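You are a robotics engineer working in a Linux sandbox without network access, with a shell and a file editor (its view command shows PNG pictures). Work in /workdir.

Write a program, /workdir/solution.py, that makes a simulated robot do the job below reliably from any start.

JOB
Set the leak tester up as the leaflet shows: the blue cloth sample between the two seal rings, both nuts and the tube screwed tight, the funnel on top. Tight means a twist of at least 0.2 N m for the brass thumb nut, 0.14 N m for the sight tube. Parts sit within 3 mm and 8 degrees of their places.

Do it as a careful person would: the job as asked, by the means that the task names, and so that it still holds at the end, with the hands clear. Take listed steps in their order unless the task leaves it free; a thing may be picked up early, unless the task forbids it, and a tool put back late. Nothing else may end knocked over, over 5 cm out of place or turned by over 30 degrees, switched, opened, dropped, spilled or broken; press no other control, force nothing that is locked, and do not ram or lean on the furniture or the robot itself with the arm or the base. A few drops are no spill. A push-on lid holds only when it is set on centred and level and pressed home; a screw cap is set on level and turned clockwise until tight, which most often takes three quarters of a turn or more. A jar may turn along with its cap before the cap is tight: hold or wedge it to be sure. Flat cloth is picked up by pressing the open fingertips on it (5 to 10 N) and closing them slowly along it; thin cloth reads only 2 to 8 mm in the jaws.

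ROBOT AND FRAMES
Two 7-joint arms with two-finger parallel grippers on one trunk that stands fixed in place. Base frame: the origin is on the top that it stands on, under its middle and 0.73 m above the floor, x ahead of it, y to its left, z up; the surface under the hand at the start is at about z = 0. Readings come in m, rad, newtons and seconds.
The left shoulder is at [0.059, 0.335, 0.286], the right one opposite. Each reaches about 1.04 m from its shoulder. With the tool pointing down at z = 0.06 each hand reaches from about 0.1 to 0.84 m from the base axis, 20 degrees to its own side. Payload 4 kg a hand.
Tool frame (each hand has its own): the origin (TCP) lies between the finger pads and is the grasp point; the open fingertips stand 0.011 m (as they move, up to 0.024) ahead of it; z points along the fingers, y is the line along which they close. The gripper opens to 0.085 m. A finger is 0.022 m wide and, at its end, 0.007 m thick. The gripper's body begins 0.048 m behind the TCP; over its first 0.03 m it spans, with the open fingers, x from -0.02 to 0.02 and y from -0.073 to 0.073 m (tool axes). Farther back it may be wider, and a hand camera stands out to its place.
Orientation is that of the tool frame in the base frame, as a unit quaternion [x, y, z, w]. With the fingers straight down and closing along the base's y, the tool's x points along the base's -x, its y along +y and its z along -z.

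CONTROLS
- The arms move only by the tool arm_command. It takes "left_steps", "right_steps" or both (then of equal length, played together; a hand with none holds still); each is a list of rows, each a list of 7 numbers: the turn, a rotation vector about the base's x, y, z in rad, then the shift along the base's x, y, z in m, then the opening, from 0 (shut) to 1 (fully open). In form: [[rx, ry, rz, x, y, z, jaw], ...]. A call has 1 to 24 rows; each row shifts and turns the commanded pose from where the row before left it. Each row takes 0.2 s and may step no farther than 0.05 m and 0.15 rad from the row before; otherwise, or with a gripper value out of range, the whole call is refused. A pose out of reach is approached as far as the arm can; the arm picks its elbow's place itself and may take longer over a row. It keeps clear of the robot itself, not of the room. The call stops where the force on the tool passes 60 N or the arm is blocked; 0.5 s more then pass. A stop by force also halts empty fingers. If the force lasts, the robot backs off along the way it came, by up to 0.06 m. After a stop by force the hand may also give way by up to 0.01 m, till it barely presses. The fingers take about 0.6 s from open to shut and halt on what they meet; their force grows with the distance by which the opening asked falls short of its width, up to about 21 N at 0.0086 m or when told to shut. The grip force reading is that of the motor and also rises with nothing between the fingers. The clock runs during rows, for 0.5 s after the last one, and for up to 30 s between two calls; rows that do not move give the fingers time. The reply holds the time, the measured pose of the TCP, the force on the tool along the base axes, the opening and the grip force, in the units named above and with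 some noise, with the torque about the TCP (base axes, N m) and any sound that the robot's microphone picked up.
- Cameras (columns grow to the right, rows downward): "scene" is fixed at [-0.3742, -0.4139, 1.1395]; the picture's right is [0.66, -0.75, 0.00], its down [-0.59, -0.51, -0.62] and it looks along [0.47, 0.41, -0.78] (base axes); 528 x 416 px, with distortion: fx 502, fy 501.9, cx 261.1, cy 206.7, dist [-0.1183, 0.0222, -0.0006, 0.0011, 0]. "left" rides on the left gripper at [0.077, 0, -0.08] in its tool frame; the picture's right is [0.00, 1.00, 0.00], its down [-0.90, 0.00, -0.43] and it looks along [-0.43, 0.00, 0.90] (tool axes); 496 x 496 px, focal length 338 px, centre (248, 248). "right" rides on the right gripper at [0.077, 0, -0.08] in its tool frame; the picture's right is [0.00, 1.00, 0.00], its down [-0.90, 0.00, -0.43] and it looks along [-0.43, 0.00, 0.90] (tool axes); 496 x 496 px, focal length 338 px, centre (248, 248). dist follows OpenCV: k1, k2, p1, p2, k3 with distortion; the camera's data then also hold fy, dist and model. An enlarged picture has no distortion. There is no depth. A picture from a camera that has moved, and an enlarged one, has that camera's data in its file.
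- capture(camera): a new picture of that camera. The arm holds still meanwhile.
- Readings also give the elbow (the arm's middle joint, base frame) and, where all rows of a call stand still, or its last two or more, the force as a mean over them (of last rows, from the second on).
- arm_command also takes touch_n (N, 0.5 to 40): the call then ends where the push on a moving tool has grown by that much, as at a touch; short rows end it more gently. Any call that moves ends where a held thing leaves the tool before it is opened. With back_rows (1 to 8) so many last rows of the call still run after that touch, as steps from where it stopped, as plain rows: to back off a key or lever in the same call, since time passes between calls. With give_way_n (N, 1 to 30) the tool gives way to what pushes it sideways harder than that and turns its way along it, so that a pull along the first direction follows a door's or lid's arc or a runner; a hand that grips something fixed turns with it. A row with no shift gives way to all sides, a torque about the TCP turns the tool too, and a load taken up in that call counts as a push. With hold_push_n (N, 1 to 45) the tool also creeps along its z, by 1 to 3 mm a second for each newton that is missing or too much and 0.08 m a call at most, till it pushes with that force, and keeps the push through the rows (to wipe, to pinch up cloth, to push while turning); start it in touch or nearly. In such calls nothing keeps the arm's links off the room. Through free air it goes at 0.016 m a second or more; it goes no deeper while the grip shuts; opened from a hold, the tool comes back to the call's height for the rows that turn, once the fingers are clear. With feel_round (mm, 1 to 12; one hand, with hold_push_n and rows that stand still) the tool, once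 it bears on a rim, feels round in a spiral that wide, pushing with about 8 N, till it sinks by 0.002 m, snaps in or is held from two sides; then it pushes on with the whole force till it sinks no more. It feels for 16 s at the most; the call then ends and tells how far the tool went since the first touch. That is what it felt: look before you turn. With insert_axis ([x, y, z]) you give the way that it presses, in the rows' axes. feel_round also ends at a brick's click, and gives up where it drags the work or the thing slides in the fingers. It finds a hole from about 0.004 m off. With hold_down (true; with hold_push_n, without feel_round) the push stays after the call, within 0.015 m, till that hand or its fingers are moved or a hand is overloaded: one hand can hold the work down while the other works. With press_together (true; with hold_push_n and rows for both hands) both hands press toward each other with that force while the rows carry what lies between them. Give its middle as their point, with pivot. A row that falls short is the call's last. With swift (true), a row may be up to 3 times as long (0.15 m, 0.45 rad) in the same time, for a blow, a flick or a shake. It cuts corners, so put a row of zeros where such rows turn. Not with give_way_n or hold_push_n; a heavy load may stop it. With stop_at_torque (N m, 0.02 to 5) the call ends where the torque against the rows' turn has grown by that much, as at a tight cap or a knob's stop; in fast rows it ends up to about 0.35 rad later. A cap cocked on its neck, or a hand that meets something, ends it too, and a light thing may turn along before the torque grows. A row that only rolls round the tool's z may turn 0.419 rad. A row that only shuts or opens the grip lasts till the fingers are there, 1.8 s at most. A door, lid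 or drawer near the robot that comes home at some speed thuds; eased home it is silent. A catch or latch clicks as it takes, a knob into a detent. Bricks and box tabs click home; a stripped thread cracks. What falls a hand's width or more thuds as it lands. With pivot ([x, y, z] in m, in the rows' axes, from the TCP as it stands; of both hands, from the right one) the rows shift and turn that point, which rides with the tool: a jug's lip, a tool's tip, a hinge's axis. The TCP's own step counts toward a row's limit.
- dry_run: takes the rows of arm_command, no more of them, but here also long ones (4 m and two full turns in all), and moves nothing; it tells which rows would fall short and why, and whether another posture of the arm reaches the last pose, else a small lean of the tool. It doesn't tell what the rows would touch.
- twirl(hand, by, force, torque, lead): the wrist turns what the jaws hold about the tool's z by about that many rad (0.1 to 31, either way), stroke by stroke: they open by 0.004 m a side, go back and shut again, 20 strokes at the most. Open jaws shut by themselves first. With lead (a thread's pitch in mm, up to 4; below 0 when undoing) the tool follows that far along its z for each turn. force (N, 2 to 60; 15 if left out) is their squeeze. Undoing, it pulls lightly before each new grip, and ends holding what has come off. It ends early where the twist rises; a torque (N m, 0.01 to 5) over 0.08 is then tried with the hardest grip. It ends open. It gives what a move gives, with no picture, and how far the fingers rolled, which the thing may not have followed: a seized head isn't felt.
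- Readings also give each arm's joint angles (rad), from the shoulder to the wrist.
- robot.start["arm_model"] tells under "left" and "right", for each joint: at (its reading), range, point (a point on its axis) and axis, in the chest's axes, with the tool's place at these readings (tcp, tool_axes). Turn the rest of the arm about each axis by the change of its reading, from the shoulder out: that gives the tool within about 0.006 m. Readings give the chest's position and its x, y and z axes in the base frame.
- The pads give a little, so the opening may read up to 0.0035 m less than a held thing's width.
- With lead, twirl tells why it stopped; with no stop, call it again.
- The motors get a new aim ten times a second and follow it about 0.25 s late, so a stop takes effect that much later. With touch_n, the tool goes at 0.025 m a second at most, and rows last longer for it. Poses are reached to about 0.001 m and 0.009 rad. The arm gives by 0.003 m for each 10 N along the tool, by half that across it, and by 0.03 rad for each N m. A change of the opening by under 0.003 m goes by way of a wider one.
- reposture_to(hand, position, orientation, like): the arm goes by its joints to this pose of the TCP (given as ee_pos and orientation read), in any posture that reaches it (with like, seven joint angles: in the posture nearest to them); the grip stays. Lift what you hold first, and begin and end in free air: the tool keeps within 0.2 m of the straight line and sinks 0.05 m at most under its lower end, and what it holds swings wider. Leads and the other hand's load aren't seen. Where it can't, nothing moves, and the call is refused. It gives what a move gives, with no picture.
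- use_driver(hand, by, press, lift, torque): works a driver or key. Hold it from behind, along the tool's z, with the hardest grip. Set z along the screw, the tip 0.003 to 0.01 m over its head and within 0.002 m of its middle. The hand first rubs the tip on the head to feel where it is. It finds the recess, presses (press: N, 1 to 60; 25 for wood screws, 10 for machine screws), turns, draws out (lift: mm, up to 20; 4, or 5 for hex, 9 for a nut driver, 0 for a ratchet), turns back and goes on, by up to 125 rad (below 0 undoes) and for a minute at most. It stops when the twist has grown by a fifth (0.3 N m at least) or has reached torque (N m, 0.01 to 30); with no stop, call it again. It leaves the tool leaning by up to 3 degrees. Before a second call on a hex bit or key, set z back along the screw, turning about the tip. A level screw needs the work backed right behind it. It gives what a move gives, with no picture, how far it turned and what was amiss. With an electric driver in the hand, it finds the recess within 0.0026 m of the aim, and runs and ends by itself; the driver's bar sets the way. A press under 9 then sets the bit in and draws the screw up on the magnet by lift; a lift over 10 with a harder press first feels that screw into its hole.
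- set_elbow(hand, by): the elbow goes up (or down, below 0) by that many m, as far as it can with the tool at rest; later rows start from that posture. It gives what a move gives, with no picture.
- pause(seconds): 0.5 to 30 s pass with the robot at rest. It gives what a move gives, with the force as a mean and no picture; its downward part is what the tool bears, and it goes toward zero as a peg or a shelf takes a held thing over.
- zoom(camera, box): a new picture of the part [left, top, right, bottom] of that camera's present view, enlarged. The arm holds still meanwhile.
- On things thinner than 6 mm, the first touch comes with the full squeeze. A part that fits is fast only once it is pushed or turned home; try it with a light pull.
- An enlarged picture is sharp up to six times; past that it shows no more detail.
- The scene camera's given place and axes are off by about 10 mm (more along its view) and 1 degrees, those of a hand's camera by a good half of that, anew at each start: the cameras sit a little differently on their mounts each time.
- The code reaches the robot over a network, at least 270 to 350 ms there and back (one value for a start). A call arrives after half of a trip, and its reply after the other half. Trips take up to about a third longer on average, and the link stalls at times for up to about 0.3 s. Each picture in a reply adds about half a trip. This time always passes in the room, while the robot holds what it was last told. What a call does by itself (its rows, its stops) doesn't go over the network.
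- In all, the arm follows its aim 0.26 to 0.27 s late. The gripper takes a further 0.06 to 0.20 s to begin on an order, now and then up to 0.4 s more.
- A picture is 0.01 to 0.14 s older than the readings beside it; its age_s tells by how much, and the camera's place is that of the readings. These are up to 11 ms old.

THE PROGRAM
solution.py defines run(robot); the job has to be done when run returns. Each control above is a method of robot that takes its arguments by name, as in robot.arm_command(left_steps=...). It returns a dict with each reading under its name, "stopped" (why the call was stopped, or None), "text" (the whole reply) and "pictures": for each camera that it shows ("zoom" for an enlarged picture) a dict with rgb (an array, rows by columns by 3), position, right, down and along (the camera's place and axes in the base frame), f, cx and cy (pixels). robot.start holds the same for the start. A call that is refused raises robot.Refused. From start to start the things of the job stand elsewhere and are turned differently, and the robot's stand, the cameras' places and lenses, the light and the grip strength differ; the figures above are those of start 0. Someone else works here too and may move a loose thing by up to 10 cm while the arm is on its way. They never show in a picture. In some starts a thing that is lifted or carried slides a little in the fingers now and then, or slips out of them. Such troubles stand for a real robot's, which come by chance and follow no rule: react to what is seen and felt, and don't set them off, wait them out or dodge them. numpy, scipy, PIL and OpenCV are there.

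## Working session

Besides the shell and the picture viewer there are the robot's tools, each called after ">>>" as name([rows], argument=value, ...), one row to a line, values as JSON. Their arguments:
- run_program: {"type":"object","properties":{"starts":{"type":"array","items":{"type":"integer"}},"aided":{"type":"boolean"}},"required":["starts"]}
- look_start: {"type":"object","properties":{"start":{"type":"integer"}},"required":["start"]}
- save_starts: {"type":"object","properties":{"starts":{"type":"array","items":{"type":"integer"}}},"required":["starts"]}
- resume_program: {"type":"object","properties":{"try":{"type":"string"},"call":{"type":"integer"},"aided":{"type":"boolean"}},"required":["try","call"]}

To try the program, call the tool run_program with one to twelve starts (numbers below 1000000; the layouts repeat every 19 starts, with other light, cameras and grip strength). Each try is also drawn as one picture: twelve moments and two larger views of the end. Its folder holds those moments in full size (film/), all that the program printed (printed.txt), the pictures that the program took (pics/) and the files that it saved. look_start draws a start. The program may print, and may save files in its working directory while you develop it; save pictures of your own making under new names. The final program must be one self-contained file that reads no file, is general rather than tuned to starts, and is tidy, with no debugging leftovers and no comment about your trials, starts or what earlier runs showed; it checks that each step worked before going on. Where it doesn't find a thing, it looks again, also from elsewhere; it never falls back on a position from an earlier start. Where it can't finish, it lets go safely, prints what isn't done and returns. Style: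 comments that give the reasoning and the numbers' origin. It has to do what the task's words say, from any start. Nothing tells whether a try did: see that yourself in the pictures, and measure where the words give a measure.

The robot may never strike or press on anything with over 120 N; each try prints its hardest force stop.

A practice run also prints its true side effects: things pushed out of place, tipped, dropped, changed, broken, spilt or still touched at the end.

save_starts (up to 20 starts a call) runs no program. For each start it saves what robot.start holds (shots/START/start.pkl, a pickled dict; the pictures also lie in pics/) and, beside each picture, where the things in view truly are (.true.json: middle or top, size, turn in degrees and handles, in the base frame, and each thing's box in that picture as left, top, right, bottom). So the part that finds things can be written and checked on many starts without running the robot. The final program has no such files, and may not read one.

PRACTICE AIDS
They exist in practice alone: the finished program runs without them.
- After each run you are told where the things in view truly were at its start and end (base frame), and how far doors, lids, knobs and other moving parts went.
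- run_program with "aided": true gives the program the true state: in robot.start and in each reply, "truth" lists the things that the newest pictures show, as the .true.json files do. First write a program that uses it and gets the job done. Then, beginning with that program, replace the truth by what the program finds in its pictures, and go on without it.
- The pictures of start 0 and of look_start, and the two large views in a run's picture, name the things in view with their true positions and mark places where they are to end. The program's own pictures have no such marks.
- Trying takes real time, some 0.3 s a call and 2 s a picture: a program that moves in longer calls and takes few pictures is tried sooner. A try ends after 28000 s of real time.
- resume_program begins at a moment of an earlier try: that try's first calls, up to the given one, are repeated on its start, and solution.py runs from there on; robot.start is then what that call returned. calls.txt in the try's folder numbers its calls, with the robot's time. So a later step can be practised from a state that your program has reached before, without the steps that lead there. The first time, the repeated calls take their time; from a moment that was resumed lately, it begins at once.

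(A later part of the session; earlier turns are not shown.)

```bash
cd /workdir; cat src/e_arm.py src/b_parts.py; cat dev/main.py dev/devlog.py dev/ed.py build.py pr.sh
```

```text
# ---------------------------------------------------------------- the arms

FULL_GAP = 0.085
EMPTY = 0.008       # no part is as thin as this between the pads
DOWN = np.diag([1.0, -1.0, -1.0])       # tool axes: fingers down, camera toward +x


class Trouble(Exception):
    """A step did not go as planned."""


def tool_axes(camera_side, lean=0.0):
    """Fingers down with the camera toward that bearing; lean tips the fingers that way too."""
    return turn(Z * camera_side) @ turn(Y * -lean) @ DOWN


class Arm:
    def __init__(self, robot, side):
        self.robot, self.side = robot, side
        start, model = robot.start, robot.start['arm_model'][side]
        joints = Pose(start['chest position'], np.transpose(start['chest axes']))([*model['point'], model['tcp']])
        self.shoulder = joints[1]
        self.upper_arm, self.forearm, self.hand = (length(joints[i + 2] - joints[i]) for i in (1, 3, 5))
        self.swivel_sense = np.sign(model['axis'][0][2])
        self.roll_sense = np.sign(np.dot(model['axis'][6], model['tool_axes'][2]))
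        # The wrist's distance from the shoulder, with the elbow 0.1 rad short of its limit or bent by 0.35 rad.
        self.nearest, self.farthest = (length(self.upper_arm * X + self.forearm * heading(bend))
                                       for bend in (model['range'][3][1] - 0.1, 0.35))
        self.outward = np.sign(self.shoulder[1])
        self.mount = np.zeros(6)
        self.jaw = 1.0
        self.parked = False
        self.failures = []
        self.read(start)

    def read(self, reply):
        def reading(name):
            return reply[f'{self.side}_{name}']

        self.pose = Pose(reading('ee_pos'), Rotation.from_quat(reading('orientation')).as_matrix())
        self.gap, self.joints, self.elbow = reading('finger_gap'), reading('joint angles'), np.array(reading('elbow'))
        self.force, self.moment = np.array(reading('contact_force')), np.array(reading('moment'))
        self.stopped, self.text = reply['stopped'], reply['text']

    # -- kinematics, for the posture with the elbow up

    def wrist(self, pose):
        return pose.p - self.hand * pose.axis - self.shoulder

    def twist(self, pose):
        """About the last joint's angle: 0 with the camera facing away from the shoulder."""
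        return wrap(bearing(self.wrist(pose)) - bearing(swing(pose.axis, -Z) @ pose.R[:, 0]))

    def strain(self, pose):
        """How awkward a pose is: about 0 to 1, infinite where the joints won't allow it."""
        wrist = self.wrist(pose)
        span, twist = length(wrist), abs(self.twist(pose))
        if not self.nearest < span < self.farthest or twist > 2.55:
            return math.inf
        out = wrist / span
        along = (self.upper_arm ** 2 - self.forearm ** 2 + span ** 2) / (2 * span)
        elbow = out * along + unit(Z - out * out[2]) * math.sqrt(self.upper_arm ** 2 - along ** 2)
        if math.acos(min(1, unit(wrist - elbow) @ pose.axis)) > 1.9:   # the wrist bends by 2.04 at most
            return math.inf
        sideways = pose.axis @ unit(np.cross(Z, wrist))
        margin = min(span - self.nearest, self.farthest - span)
        return (twist / 2.55) ** 4 + 0.1 * twist + abs(sideways) + max(0, 0.5 - margin / 0.05)

    def misgivings(self, pose):
        """Counts against poses like those at which something went wrong, so that the next try differs."""
        return sum(0.8 for bad in self.failures
                   if length((bad.p - pose.p)[:2]) < 0.02 and length(turn_of(bad.R @ pose.R.T)) < 0.4)

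    def posed(self, azimuth, radius, height, twist=0.0, pointing=-Z):
        """The pose with the wrist at that azimuth and radius from the shoulder and the TCP at that height."""
        p = self.shoulder + heading(azimuth) * radius + self.hand * pointing
        return Pose((p[0], p[1], height), swing(-Z, pointing) @ tool_axes(azimuth - twist))

    def route(self, start, goal, height, pull_in):
        """Poses from start to goal: up to height, round the shoulder as the joints would go, and down.

        The wrist stays within its reach, and the hand never turns through its last joint's stop.
        """
        def coordinates(pose):
            wrist = self.wrist(pose)
            azimuth = wrap(bearing(wrist))
            return np.r_[azimuth, length(wrist[:2]), pose.p[2], self.twist(pose), turn(Z * -azimuth) @ pose.axis]

        def pose_at(c):
            pointing = turn(Z * c[0]) @ unit(c[4:])
            rise = c[2] - self.hand * pointing[2] - self.shoulder[2]
            least, most = (math.sqrt(max(span ** 2 - rise ** 2, 0.01)) for span in (self.nearest, self.farthest))
            return self.posed(c[0], min(max(c[1], least), most), c[2], c[3], pointing)

        a, b = coordinates(start), coordinates(goal)
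        if start is self.pose:
            a[3] += 2 * math.pi * round((self.joints[6] * self.roll_sense - a[3]) / (2 * math.pi))
        high_a, high_b = a.copy(), b.copy()
        high_a[2], high_b[2] = max(a[2], height), max(b[2], height)
        middle = (high_a + high_b) / 2
        middle[1] -= pull_in
        poses = [start]
        for c, d in itertools.pairwise((a, high_a, middle, high_b, b)):
            one, other = pose_at(c), pose_at(d)
            n = math.ceil(max(length(other.p - one.p) / 0.03, abs(d[0] - c[0]) * c[1] / 0.03,
                              (abs(d[0] - c[0] - d[3] + c[3]) + length(d[4:] - c[4:])) / 0.12) - 1e-6)
            poses += [pose_at(c + (d - c) * (i + 1) / n) for i in range(n)]
            if n and d is not middle:
                poses.append(poses[-1])     # the arm lags by a row: let it finish a leg before the next
        return poses + [goal]

    def rows(self, poses, jaw=None):
        jaw = self.jaw if jaw is None else jaw
        return [[*map(float, turn_of(b.R @ a.R.T)), *map(float, b.p - a.p), jaw] for a, b in itertools.pairwise(poses)]

    def can_follow(self, poses):
        """Asks the robot, which also knows its own body and the other arm."""
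        some = [poses[i] for i in np.unique(np.linspace(0, len(poses) - 1, 25).round().astype(int))]
        try:
            text = self.robot.dry_run(**{f'{self.side}_steps': self.rows(some)})['text']
            if 'every row is in reach' not in text: dev('DRY', self.side, text[:200])  # DEV
            return 'every row is in reach' in text
        except self.robot.Refused:
            return False

    # -- moves

    def play(self, rows, **options):
        for i in range(0, len(rows), 24):
            self.read(self.robot.arm_command(**{f'{self.side}_steps': rows[i:i + 24]}, **options))
            if self.stopped: dev('STOP', self.stopped[:100])  # DEV
            if self.jaw == 0 and (self.gap < EMPTY or 'left the tool' in (self.stopped or '')):
                raise Trouble('the fingers are empty')
            if self.stopped:
                break

    def still(self, count):
        return [[0.0] * 6 + [self.jaw]] * count

    def follow(self, poses, rest=2, **options):
        fine = [poses[0]]
        for pose in poses[1:]:
            last = fine[-1]
            shift, rotation = pose.p - last.p, turn_of(pose.R @ last.R.T)
            n = max(1, math.ceil(length(shift) / 0.045), math.ceil(length(rotation) / 0.14))
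            fine += [last.moved(shift * (i + 1) / n, rotation * (i + 1) / n) for i in range(n)]
        self.play(self.rows(fine) + self.still(rest), **options)

    def straight(self, goal, step=0.02, rest=1, **options):
        shift, rotation = goal.p - self.pose.p, turn_of(goal.R @ self.pose.R.T)
        n = max(1, math.ceil(length(shift) / step))
        self.follow([self.pose.moved(shift * i / n, rotation * i / n) for i in range(n + 1)], rest, **options)

    def settle(self, goal, across, up, tries=8):
        """Each move ends up to a millimetre off, but the readings tell by how much: correct till it is close."""
        force = self.force
        for _ in range(tries):
            shift, rotation = goal.p - self.pose.p, turn_of(goal.R @ self.pose.R.T)
            if length(rotation) < 0.007:
                rotation *= 0
                if length(shift[:2]) < across and abs(shift[2]) < up:
                    return
            self.follow([self.pose, self.pose.moved(0.8 * shift, 0.8 * rotation)], rest=1)
            if length(self.force - force) > 6:      # it bears on something
                return

    def unwind(self):
        """With the upper arm upright, the first and third joints wind up against each other till one is at
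        its stop. This sets them back and leaves the tool where it is."""
        like = [bearing(self.wrist(self.pose)) * self.swivel_sense, 0.3, 0.0, self.joints[3], 0.0, self.joints[5],
                self.twist(self.pose) * self.roll_sense]
        try:
            before = np.round(self.joints, 1)  # DEV
            self.read(self.robot.reposture_to(hand=self.side, position=self.pose.p.tolist(), like=[*map(float, like)],
                                              orientation=Rotation.from_matrix(self.pose.R).as_quat().tolist()))
            dev('unwind', before, np.round(self.joints, 1), self.stopped or '')  # DEV
        except self.robot.Refused:
            dev('unwind refused')  # DEV
            pass    # it can go on as it is, and is tried again at the next pose

    def open_to(self, gap):
        self.jaw = min(1.0, max(0.0, gap / FULL_GAP))
        self.play(self.still(2))

    # -- pictures

    def look(self, point=None, half_width=None):
        """A picture of the whole view, or enlarged about a point."""
        if point is None:
            picture = self.robot.capture(camera=self.side)['pictures'][self.side]
        else:
            whole = self.robot.start['pictures'][self.side]
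            size = whole['rgb'].shape[0]
            c = (self.pose * CAMERA * Pose(self.mount[:3], turn(self.mount[3:]))).local(point)
            half = min(max(whole['f'] * half_width / c[2], size / 12), size / 2)     # sharp up to six times
            u, v = np.clip(c[:2] / c[2] * whole['f'] + (whole['cx'], whole['cy']), half, size - half)
            box = [int(round(edge)) for edge in (u - half, v - half, u + half, v + half)]
            picture = self.robot.zoom(camera=self.side, box=box)['pictures']['zoom']
        return self.view(picture)

    def view(self, picture):
        view = View(picture, self.pose, self.gap, self.mount)
        LOG.append(dict(picture=picture, side=self.side, pose=(self.pose.p, self.pose.R), gap=self.gap, mount=self.mount.copy(), tag=TAG[0]))  # DEV
        return view


# ---------------------------------------------------------------- the things

# All sizes (mm) are measured in enlarged pictures. A part's origin is the middle of its underside.
STUD = 60   # from the base's middle to each stud
HOLES = [(s * STUD, 0, 0, 9, 3.85, 3.85) for s in (-1, 1)]
SHAPES = {
    'base': Shape(boxes=[(-95, 95, -55, 55, 4.8, 14.4)],
                  rounds=[(0, 0, 15, 20.4, 24.9, 24.9)]
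                  + [(s * STUD, 0, *r) for s in (-1, 1) for r in ((15, 96, 3, 3), (96, 98, 3, 1.9))],
                  bores=[(0, 0, 15, 20.4, 21.9, 21.9)]),
    'drip cup': Shape(rounds=[(0, 0, 0, 26, 19.9, 20.5)], bores=[(0, 0, 3, 26, 17, 17.5)]),
    'spacer post': Shape(rounds=[(0, 0, 0, 39.8, 8.95, 8.95)], bores=[(0, 0, 0, 39.8, 3.85, 3.85)]),
    'pinned plate': Shape(boxes=[(-75, 75, -28, 28, 0, 8.8)], bores=HOLES + [(0, 0, 0, 9, 16.1, 16.1)],
                          rounds=[(a * 17.7, b * 17.7, 9, 21, 2, 2) for a in (-1, 1) for b in (-1, 1)]),
    'seal ring': Shape(rounds=[(0, 0, 0.6, 4.5, 22, 22)], bores=[(0, 0, 0.6, 4.5, 15, 15)]),
    'sample hoop': Shape(rounds=[(0, 0, 0.6, 4.6, 22, 22)], bores=[(0, 0, 4.6 - 0.01, 4.6, 19.15, 19.15)]),
    'socket plate': Shape(boxes=[(-75, 75, -28, 28, 0.3, 8.7)], rounds=[(0, 0, 9, 20.5, 19.9, 19.9)],
                          bores=HOLES + [(0, 0, 9, 20.5, 15.6, 15.6), (0, 0, 0, 9, 12.4, 12.4)]),
    'thumb nut': Shape(rounds=[(0, 0, 4.2, 13.9, 13.3, 13.3), (0, 0, 0, 4.2, 8, 8)], bores=[(0, 0, 0, 14, 3.4, 3.4)]),
    'sight tube': Shape(rounds=[(0, 0, 0, 20, 15, 15), (0, 0, 20, 140, 15, 15)], clear_from=20,
                        bores=[(0, 0, 0, 20, 12, 12), (0, 0, 20, 140, 12, 12)]),
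    'funnel': Shape(rounds=[(0, 0, 0.3, 16, 10.8, 10.8), (0, 0, 16, 34.5, 16.6, 28), (0, 0, 34.5, 44, 28, 28)],
                    bores=[(0, 0, 34.5, 44, 25.5, 25.5), (0, 0, 18.5, 34.5, 7.8, 25.5)]),
    # With the tube's peg, the funnel's holder and three pedestals.
    'parts board': Shape(boxes=[(-105, 105, -72.4, 72.4, 0, 8)], bores=[(45, 37.5, 12, 28, 12, 12)],
                         rounds=[(-45, 37.5, 8, 22.5, 10.6, 10.6), (45, 37.5, 8, 28, 15.7, 15.7)]
                         + [(x, -36.5, 8, 16, 19, 19) for x in (-70, 0, 70)]),
    # In the plane of the sheet: the card, and the printed panel "from above" with funnel and nuts.
    'leaflet': Shape(boxes=[(-210, 210, 6, 307, -2, 0), (61, 179, 17.5, 86, 0, 0)], patch=(108, 132, 39, 63, -2, 0),
                     rounds=[(x, 51, 0, 0.01, r, r) for x, r in ((82.5, 8.5), (120, 17.5), (157.5, 8.5))]),
    # The robot's own fixed parts, taken generously.
    'column': Shape(rounds=[(0, 0, 0, 360, 50, 50)]),
}


class Look(typing.NamedTuple):
    tint: tuple         # see View.tints
    match: float        # how well its outline matches a picture of it as a rule; less for steel and glass
    tilts: tuple = (0,)     # in degrees: the ways in which it can rest

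    @property
    def halfway(self):
        """The tilt between upright and upside down: on its side or end, or for a ring leaning."""
        return math.radians(self.tilts[1] if self.tilts[1:] else 50)


LOOKS = {
    'leaflet': Look((-0.8, 0.67, -0.6), 0.75),
    'base': Look((-0.7, 0, 0), 0.75),
    'parts board': Look((-0.5, 0.25, -0.3), 0.65),
    'pinned plate': Look((0.3, 0.03, -0.08), 0.72, (0, 90, 180)),
    'socket plate': Look((-0.4, 0, 0), 0.72, (0, 90, 180)),
    'funnel': Look((-0.75, 0.7, -0.9), 0.65, (0, 63, 180)),
    'sample hoop': Look((-0.7, -0.1, 0.7), 0.8),
    'seal ring': Look((-1.15, 0.07, -0.07), 0.86),
    'thumb nut': Look((-0.3, 0.23, -0.9), 0.7, (0, 90, 180)),
    'sight tube': Look((-0.3, -0.08, 0), 0.6, (0, 90)),
    'drip cup': Look((-0.1, 0, -0.05), 0.78, (0, 90, 180)),
    'spacer post': Look((0, -0.07, 0), 0.6, (0, 90)),
}
SAME_BOTH_WAYS = 'base', 'pinned plate', 'socket plate'
EITHER_SIDE_UP = 'seal ring', 'sample hoop', 'spacer post'
TINT_RANGE = 0.5, 0.25, 0.4     # what light and camera can change
# The heights of the level tops on which another thing can lie.
TOPS = {'parts board': (8, 12, 16), 'base': (15,), 'pinned plate': (9,), 'socket plate': (9,)}
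# Per part (mm): its width between the pads, the heights between which it is that wide, and the height of the
# fingertips. They stay above its underside, so that the part and not the fingers meets its seat.
GRIPS = {
    'drip cup': (40.8, 0, 26, 12), 'spacer post': (18, 0, 40, 22), 'pinned plate': (56, 0, 9, 1.5),
    'socket plate': (56, 0, 9, 1.5), 'seal ring': (44, 0, 5, 0.5), 'sample hoop': (44, 0, 5, 0.5),
    'thumb nut': (26.6, 4, 14, 4.5), 'sight tube': (30, 0, 140, 105), 'funnel': (56, 34, 44, 33),
}
SHEET = turn(X * math.radians(60))      # the leaflet leans back by 30 degrees
LEAFLET_DEPTH = 0.195                   # from its front edge to its prop's foot; the wall is behind that


def fingertip(gap):
    """How far the fingertips stand ahead of the TCP at an opening (felt on the table)."""
    return float(np.interp(gap, (0, 0.025, 0.0424, 0.059, 0.072, 0.0853), (24, 23.8, 22.3, 19.1, 15.7, 11))) * MM


FINGER_BOXES = 6


@functools.lru_cache(maxsize=None)
def hand_shape(gap_mm):
    """The hand in its tool frame, as one hand's camera shows the other."""
    w, tip = gap_mm / 2, fingertip(gap_mm * MM) / MM
    fingers = [(-half, half, *sorted((s * w, s * (w + thick))), tip - top, tip - end) for s in (-1, 1)
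               for half, thick, top, end in ((11, 7.5, 10, 0), (11, 14, 40, 10), (18, 34, 72, 40))]
    return Shape(boxes=[
        *fingers,
        (-20, 20, -73, 73, -102, -48),      # knuckles
        *((-x, x, -y, y, -340, -100) for x, y in ((38, 20), (31, 31), (20, 38))),     # the round wrist
        (38, 96, -15, 15, -126, -82),       # camera on its stalk
        (-58, -26, -18, 18, -120, -84),     # the block opposite
        (28, 74, -50, 50, -166, -138)])     # the wrist's sensor bar


HAND_BODY = Shape(boxes=hand_shape(0).boxes[FINGER_BOXES:] / MM)


@functools.lru_cache(maxsize=None)
def fingers_shape(gap_mm):
    """What of the hand its own camera sees, 1 mm larger all round."""
    return Shape(boxes=hand_shape(gap_mm).boxes[:FINGER_BOXES + 1] / MM + np.tile((-1, 1), 3))


NOTES=[]
def run(robot):
    robot=spy(robot)
    np.set_printoptions(suppress=True,linewidth=200,legacy='1.25')
    job=Job(robot)
    try: job.run()
    except BaseException: NOTES.append(traceback.format_exc()[-400:]); print(traceback.format_exc())
    print('\n'+' '*2400+'fitted',len(job.fitted),'tight',len(job.tight),'; '.join(NOTES))
    dump()


import pickle, traceback
LOG=[];TAG=['']
TRUE={}
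NAMES={'tester base':'base','brass thumb nut':'thumb nut','tester leaflet':'leaflet'}
def spy(robot):
    """wraps the robot so that the truth of every reply is kept"""
    class Spy:
        start=robot.start;Refused=robot.Refused;calls=0;clock=0
        def __getattr__(s,n):
            def call(**k):
                r=getattr(robot,n)(**k);Spy.calls+=1;Spy.clock=r.get('clock',Spy.clock)
                if 'truth' in r and r['pictures']: TRUTHS.append((len(LOG),r['truth']))
                return r
            return call
    TRUTHS.append((0,robot.start.get('truth',[])))
    return Spy()
TRUTHS=[]
def dump():
    for l in LOG:
        l['picture']=dict(l['picture']);l['picture']['rgb']=cv2.imencode('.png',l['picture']['rgb'])[1]
    pickle.dump((LOG,TRUTHS),open('log.pkl','wb'))
def dev(*a): print(*a, end=' | ')
class Ed:
    def __init__(s,f): s.p='/workdir/src/'+f+'.py' if '/' not in f else f; s.s=open(s.p).read()
    def rep(s,a,b):
        assert s.s.count(a)==1,(s.s.count(a),a)
        s.s=s.s.replace(a,b); s.save()
    def between(s,a,b,new):
        i=s.s.index(a);j=s.s.index(b,i) if b else len(s.s)
        s.s=s.s[:i]+new+s.s[j:]; s.save()
    def save(s): open(s.p,'w').write(s.s)
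import sys,re
files=sys.argv[1:]
final='--final' in files
files=[f for f in files if f!='--final']
txt=''.join(open(f).read() for f in files)
if final: txt=''.join(l for l in txt.splitlines(True) if not l.rstrip().endswith('# DEV'))
open('solution.py','w').write(txt)
compile(txt,'solution.py','exec')
#!/bin/bash
# pr.sh RUN : printed.txt made short
grep -a -v '^$' runs/$1/printed.txt | sed -E 's/STOP stopped in row ([0-9]+) \((left|right) hand\): the force on the tool changed[^|]*/TOUCH\1 /g; s/the twist at the wrist rose[a-z ]*/TIGHT /g; s/\(array\(//g; s/  +/ /g; s/\[ /[/g; s/ \]/]/g; s/-0\.0 /0 /g; s/DRY (left|right) [a-z]+ hand would fall short: row[s]? [0-9, ]+/DRY /g; s/; another posture[^|]*//g'
```

```bash
cd /workdir; cat src/a_geom.py src/c_vision.py
```

```text
import collections
import functools
import itertools
import math
import re
import typing

import cv2
import numpy as np
from scipy.spatial import cKDTree
from scipy.spatial.transform import Rotation

MM = 0.001
X, Y, Z = np.eye(3)


# ---------------------------------------------------------------- geometry

def turn(vector):
    return Rotation.from_rotvec(vector).as_matrix()


def turn_of(R):
    return Rotation.from_matrix(R).as_rotvec()


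def length(v):
    return float(np.linalg.norm(v))


def unit(v):
    return v / np.maximum(np.linalg.norm(v, axis=-1, keepdims=True), 1e-12)


def wrap(angle):
    return (angle + math.pi) % (2 * math.pi) - math.pi


def heading(angle):
    return np.array([math.cos(angle), math.sin(angle), 0.0])


def bearing(v):
    return math.atan2(v[1], v[0])


def swing(a, b):
    """The smallest rotation that takes the direction a to b."""
    axis = np.cross(a, b)
    return turn(unit(axis if length(axis) > 1e-9 else X) * math.atan2(length(axis), a @ b))


class Pose:
    """A frame: origin p, axes in the columns of R."""

    def __init__(self, p=(0, 0, 0), R=np.eye(3)):
        self.p, self.R = np.array(p, float), np.array(R, float)

    def __mul__(self, other):
        return Pose(self.p + self.R @ other.p, self.R @ other.R)

    def __call__(self, points):
        return np.asarray(points) @ self.R.T + self.p

    def local(self, points):
        return (np.asarray(points) - self.p) @ self.R

    def inverse(self):
        return Pose(-self.R.T @ self.p, self.R.T)

    def moved(self, shift, rotation=(0, 0, 0)):
        return Pose(self.p + shift, turn(rotation) @ self.R)

    @property
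    def axis(self):
        return self.R[:, 2]

    @property
    def yaw(self):
        return bearing(self.R[:, 0])


def level(x, y, z=0.0, yaw=0.0):
    return Pose((x, y, z), turn(Z * yaw))


class Shape:
    """A solid, given in mm: rounds and bores (x, y, z0, z1, r0, r1) and boxes (x0, x1, y0, y1, z0, z1).

    Above the height clear_from it is transparent. Its colour is taken within the box patch, else all over.
    """

    def __init__(self, rounds=(), bores=(), boxes=(), clear_from=1000, patch=None):
        self.rounds, self.bores, self.boxes = (np.reshape(a, (-1, 6)) * MM for a in (rounds, bores, boxes))
        self.clear_from = clear_from * MM
        spans = [(x - max(r), x + max(r), y - max(r), y + max(r), z0, z1) for x, y, z0, z1, *r in self.rounds]
        spans = np.array(spans + list(self.boxes))
        self.low, self.high = spans[:, ::2].min(0), spans[:, 1::2].max(0)
        self.middle, self.size = (self.low + self.high) / 2, length(self.high - self.low)
        self.patch = np.reshape(patch, (3, 2)).T * MM if patch else (self.low, self.high)

    def holds(self, P):
        """Which points lie inside, by 0.1 mm or more so that grazing rays pass."""
        x, y, z = np.moveaxis(P, -1, 0)

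        def in_round(cx, cy, z0, z1, r0, r1, more):
            r = r0 + (r1 - r0) * (z - z0) / (z1 - z0) + more
            return (z > z0 - more) & (z < z1 + more) & ((x - cx) ** 2 + (y - cy) ** 2 < r * r)

        inside = np.zeros(x.shape, bool)
        for part in self.rounds:
            inside |= in_round(*part, -0.1 * MM)
        for box in self.boxes:
            inside |= ((P > box[::2] + 0.1 * MM) & (P < box[1::2] - 0.1 * MM)).all(-1)
        for part in self.bores:
            inside &= ~in_round(*part, 0.1 * MM)
        return inside

    def hides(self, P, eye):
        """Which points this solid hides from the eye (all in its own frame)."""
        ray = unit(eye - P) + 1e-12
        a, b = (self.low - P) / ray, (self.high - P) / ray
        near = np.maximum(np.minimum(a, b).max(1), 0.5 * MM)
        far = np.minimum(np.maximum(a, b).min(1), np.linalg.norm(eye - P, axis=1))
        hidden = far > near
        steps = near[hidden, None] + (far - near)[hidden, None] * np.linspace(0, 1, 40) ** 1.5
        along = P[hidden, None] + ray[hidden, None] * steps[..., None]
        hidden[hidden] = (self.holds(along) & (along[..., 2] < self.clear_from)).any(1)
        return hidden

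    def edges(self, eye, step):
        """Points along the edges and silhouettes that the eye sees, and their directions."""
        pieces = []

        def line(a, b):
            a, b = np.array(a), np.array(b)
            n = round(length(b - a) / step)
            pieces.append(np.c_[a + np.outer((np.arange(n) + 0.5) / max(n, 1), b - a), np.tile(unit(b - a), (n, 1))])

        rims = {(x, y, z, r) for x, y, z0, z1, r0, r1 in [*self.rounds, *self.bores] for z, r in ((z0, r0), (z1, r1))}
        for x, y, z, r in sorted(rims):
            a = np.linspace(0, 2 * np.pi, max(8, int(2 * np.pi * r / step)), endpoint=False)
            pieces.append(np.c_[x + r * np.cos(a), y + r * np.sin(a), z + 0 * a, -np.sin(a), np.cos(a), 0 * a])
        for x, y, z0, z1, r0, r1 in self.rounds:
            d = eye - (x, y, z0)
            grazing = (r0 + (r1 - r0) / (z1 - z0) * d[2]) / max(length(d[:2]), 1e-9)
            for side in (-1, 1) if abs(grazing) < 1 else ():
                out = heading(bearing(d) + side * math.acos(grazing))
                line(out * r0 + (x, y, z0), out * r1 + (x, y, z1))
        for x0, x1, y0, y1, z0, z1 in self.boxes:
            corners = [(x0, y0), (x1, y0), (x1, y1), (x0, y1)]
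            for i, z in itertools.product(range(4), {z0, z1}):
                line((*corners[i], z), (*corners[i - 1], z))
        found = np.vstack(pieces)
        found = found[~self.hides(found[:, :3], eye)]
        return found[:, :3], found[:, 3:]

    def skin(self):
        """Points some 5 mm apart on the surface, for clearances."""
        def spread(a, b):
            return np.linspace(a, b, 1 + math.ceil((b - a) / (5 * MM)))

        points = []
        for x, y, z0, z1, r0, r1 in self.rounds:
            for z in spread(z0, z1):
                r = np.interp(z, (z0, z1), (r0, r1))
                points += [heading(a / r) * r + (x, y, z) for a in spread(0, 2 * np.pi * r)]
        for x0, x1, y0, y1, z0, z1 in self.boxes:
            points += itertools.product(spread(x0, x1), spread(y0, y1), {z0, z1})
        return np.array(points)

    def filling(self):
        """Some 300 points spread through the solid."""
        points = np.random.default_rng(0).uniform(*self.patch, (5000, 3))
        return points[self.holds(points)][:300]

    def distance(self, P):
        """From the boxes to the nearest of the points; below 0 where one lies inside."""
        out = np.maximum(self.boxes[:, ::2] - P[:, None], P[:, None] - self.boxes[:, 1::2])
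        return (np.linalg.norm(np.maximum(out, 0), axis=2) + np.minimum(out.max(2), 0)).min(initial=1.0)

    def corners(self):
        return np.array([c for b in self.boxes for c in itertools.product(b[:2], b[2:4], b[4:])])

    def crate(self):
        """The box round it."""
        return Shape(boxes=[np.c_[self.low, self.high].ravel() / MM])


# ---------------------------------------------------------------- fitting shapes to pictures

CAMERA = Pose((0.077, 0, -0.08), turn(Y * -math.asin(0.43)) @ turn(Z * math.pi / 2))    # in the tool's frame


class View:
    """A hand camera's picture, placed by the tool's reading so that what it shows is in the frame the hand
    moves in. mount (the camera's error, shift and turn) is shared with the arm: earlier pictures gain
    from a later calibration."""

    def __init__(self, picture, tool, gap, mount):
        self.rgb, self.mount = picture['rgb'], mount
        self.image = cv2.GaussianBlur(self.rgb.astype(np.float32), (0, 0), 0.8)
        self.given = tool * CAMERA
        self.hand = fingers_shape(round(gap / MM)), tool
        self.f = picture['f']
        self.centre = np.array([picture['cx'], picture['cy']]) - 0.5
        self.size = np.array(self.rgb.shape[1::-1])

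    def camera(self, change=0.0):
        mount = self.mount + change
        return self.given * Pose(mount[:3], turn(mount[3:]))

    def project(self, P, camera=None):
        c = (camera or self.camera()).local(P)
        return c[..., :2] / np.maximum(c[..., 2:], MM) * self.f + self.centre

    def ground(self, pixels, z):
        """Where the pixels' rays meet the height z."""
        camera = self.camera()
        rays = np.insert((pixels - self.centre) / self.f, 2, 1, axis=-1) @ camera.R.T
        return camera.p + rays * (z - camera.p[2]) / np.minimum(rays[..., 2:], -0.01)

    def pixel(self, point):
        """A pixel's width at that point."""
        return length(self.camera().p - point) / self.f

    def shows(self, P, others=()):
        """Which points are in the picture and hidden neither by the hand nor by the other (shape, pose)."""
        pixels, eye = self.project(P), self.camera().p
        seen = ((pixels > 3) & (pixels < self.size - 4)).all(1)
        for shape, pose in (self.hand, *others):
            seen[seen] = ~shape.hides(pose.local(P[seen]), pose.local(eye))
        return seen

    def uncovered(self, bodies):
        """1 where the picture shows neither the hand nor one of the bodies."""
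        mask, camera, (hand, tool) = np.ones(self.size[::-1], np.float32), self.camera(), self.hand
        for P in [*tool(hand.corners).reshape(-1, 8, 3), *(pose(shape.skin) for shape, pose in bodies)]:
            P = P[camera.local(P)[:, 2] > 2 * MM]
            if len(P):
                cv2.fillConvexPoly(mask, cv2.convexHull(self.project(P).clip(-9999, 9999).astype(np.int32)), 0)
        return cv2.erode(mask, np.ones((5, 5)), borderValue=0)

    def grain(self):
        """The usual gradient, which is the camera's noise since most of a picture is smooth."""
        xx, yy, _ = gradient_products(self.image)
        return max(0.3, math.sqrt(np.median(xx + yy)))

    def field(self):
        return edge_field(self.image, self.grain)

    def tints(self):
        """Per pixel, as logarithms: its green against the table's, its red and its blue against its green."""
        red, green, blue = cv2.split(np.log(self.image + 5))
        return np.dstack([green - np.median(green[self.uncovered([]) > 0]), red - green, blue - green])


def gradient_products(image):
    gx, gy = (cv2.Sobel(image, cv2.CV_32F, *d, scale=0.125) for d in ((1, 0), (0, 1)))
    return [cv2.transform(product, np.ones((1, 3))) for product in (gx * gx, gy * gy, gx * gy)]


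def edge_field(image, grain):
    """Edge directions as vectors of the doubled angle: 1 long on a clear edge of any colour, 0 on grain."""
    xx, yy, xy = gradient_products(image)
    energy = xx + yy + (4 * grain) ** 2
    return cv2.merge([(xx - yy) / energy, 2 * xy / energy])


def doubled(normals):
    return np.stack([normals[..., 0] ** 2 - normals[..., 1] ** 2, 2 * normals[..., 0] * normals[..., 1]], -1)


def sample(image, pixels, border=cv2.BORDER_REPLICATE):
    pixels = pixels.astype(np.float32)
    return cv2.remap(image, pixels[..., 0], pixels[..., 1], cv2.INTER_LINEAR, borderMode=border)


def outline(view, bodies, pose, others=(), spacing=6):
    """The visible edge points of bodies [(shape, pose in the frame)] with that frame at pose:
    in the frame, in the picture, and the edges' normals there."""
    eye, placed = view.camera().p, [(shape, pose * at) for shape, at in bodies]
    points, directions = [], []
    for i, (shape, at) in enumerate(placed):
        P, T = shape.edges(at.local(eye), spacing * view.pixel(at(shape.middle)))
        seen = view.shows(at(P), [*placed[:i], *placed[i + 1:], *others])
        points.append(at(P[seen]))
        directions.append(T[seen] @ at.R.T)
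    P, T = np.vstack(points), np.vstack(directions)
    pixels = view.project(P)
    return pose.local(P), pixels, unit(view.project(P + 0.1 * MM * T) - pixels)[:, ::-1] * (-1, 1)


def search(views, bodies, guesses, span, step, others=()):
    """Slides each guess over the table by up to span; returns the best score (0 to 1) and its pose."""
    line = np.arange(-int(span / step), int(span / step) + 1) * step
    shifts = np.array([(x, y, 0) for x in line for y in line])
    best = -1.0, guesses[0]
    for guess in guesses:
        total, count = np.zeros(len(shifts)), 0
        for view in views:
            P, _, normals = outline(view, bodies, guess, others, spacing=4)
            pick = np.linspace(0, len(P) - 1, min(len(P), 200)).astype(int)
            if len(pick):
                found = sample(view.field, view.project(guess(P[pick]) + shifts[:, None]), cv2.BORDER_CONSTANT)
                total += np.einsum('spk,pk->s', found, doubled(normals[pick]))
                count += len(pick)
        score = total.max() / (count + 10)      # a handful of points proves nothing
        if score > best[0]:
            best = score, guess.moved(shifts[total.argmax()])
    return best


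def nearest_edges(view, pixels, normals, reach):
    """For each point: how many pixels along its normal the likeliest edge lies, and whether there is one."""
    steps = np.arange(-math.ceil(reach) - 2, math.ceil(reach) + 3)
    lines = pixels[:, None] + normals[:, None] * steps[:, None]
    colours = sum(sample(view.image, lines + k * normals[:, None, ::-1] * (-1, 1)) for k in (-2, 0, 2)) / 3
    slope = np.linalg.norm(colours[:, 2:] - colours[:, :-2], axis=2) / 2
    before, here, after, steps = slope[:, :-2], slope[:, 1:-1], slope[:, 2:], steps[2:-2]
    peak = (here >= before) & (here > after) & (here > 2 * view.grain)
    at = np.arange(len(pixels)), (peak * np.sqrt(here) * np.exp(-(steps / reach) ** 2)).argmax(1)
    between = 0.5 * (before - after)[at] / np.minimum((before - 2 * here + after)[at], -1e-6)
    return steps[at[1]] + between * peak[at], peak[at]


def freedoms(shifts=(), turns=()):
    """Ways in which a fit may move a pose: directions whose lengths tell how far is plausible."""
    return np.array([np.r_[s, 0, 0, 0] for s in shifts] + [np.r_[0, 0, 0, t] for t in turns])


SLIDE = freedoms([X * 0.02, Y * 0.02])
SLIDE_AND_TURN = freedoms([X * 0.02, Y * 0.02], [Z * 0.2])
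COARSE, FINE = (3, 2, 1.5, 1), (2, 1.2, 0.7, 0.5)
MOUNT_ERROR = np.array([5 * MM] * 3 + [0.01] * 3)   # as given for the hand cameras


def refine(views, bodies, start, free, others=(), reaches=FINE, calibrate=False):
    """Fits the pose to the nearest edges, looking less far (mm) in each round; with calibrate also
    the camera's mount. Returns the pose and the share of the outline that lies on edges."""
    n = len(free)
    x = np.zeros(n + 6 * calibrate)

    def pose_at(x):
        change = x[:n] @ free
        return start.moved(change[:3], change[3:])

    def pixels_at(x, view, P):
        return view.project(pose_at(x)(P), view.camera(x[n:] * MOUNT_ERROR if calibrate else 0.0))

    outlines = [(view, *outline(view, bodies, start, others)) for view in views]
    outlines = [(view, P, normals, view.pixel(start(P.mean(0))) / MM) for view, P, _, normals in outlines if len(P) > 8]
    if not outlines:
        return start, 0.0
    for reach in reaches:
        slopes, errors, found, widths = [], [], [], []
        for view, P, normals, mm in outlines:
            pixels = pixels_at(x, view, P)
            offset, there = nearest_edges(view, pixels, normals, max(reach / mm, 1.5))
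            slopes.append(np.column_stack([((pixels_at(x + d, view, P) - pixels) * normals).sum(1) * 1e3 * mm
                                           for d in np.eye(len(x)) * 1e-3]))
            errors.append(offset * mm)
            found.append(there)
            widths.append(np.full(len(P), max(reach / 3, mm / 2)))
        J, error, found, width = np.vstack(slopes), *map(np.concatenate, (errors, found, widths))
        step = np.zeros(len(x))
        for _ in range(6):
            # Neighbouring points err together: a picture counts as 30 independent measurements.
            weight = found / (width ** 2 + (error - J @ step) ** 2) * 30 * len(outlines) / len(error)
            step = np.linalg.solve((J.T * weight) @ J + np.eye(len(x)), (J.T * weight) @ error - x)
        x += step
    if calibrate:
        views[0].mount += x[n:] * MOUNT_ERROR
    return pose_at(x), float(np.mean(found & (abs(error - J @ step) < 2 * width)))
```

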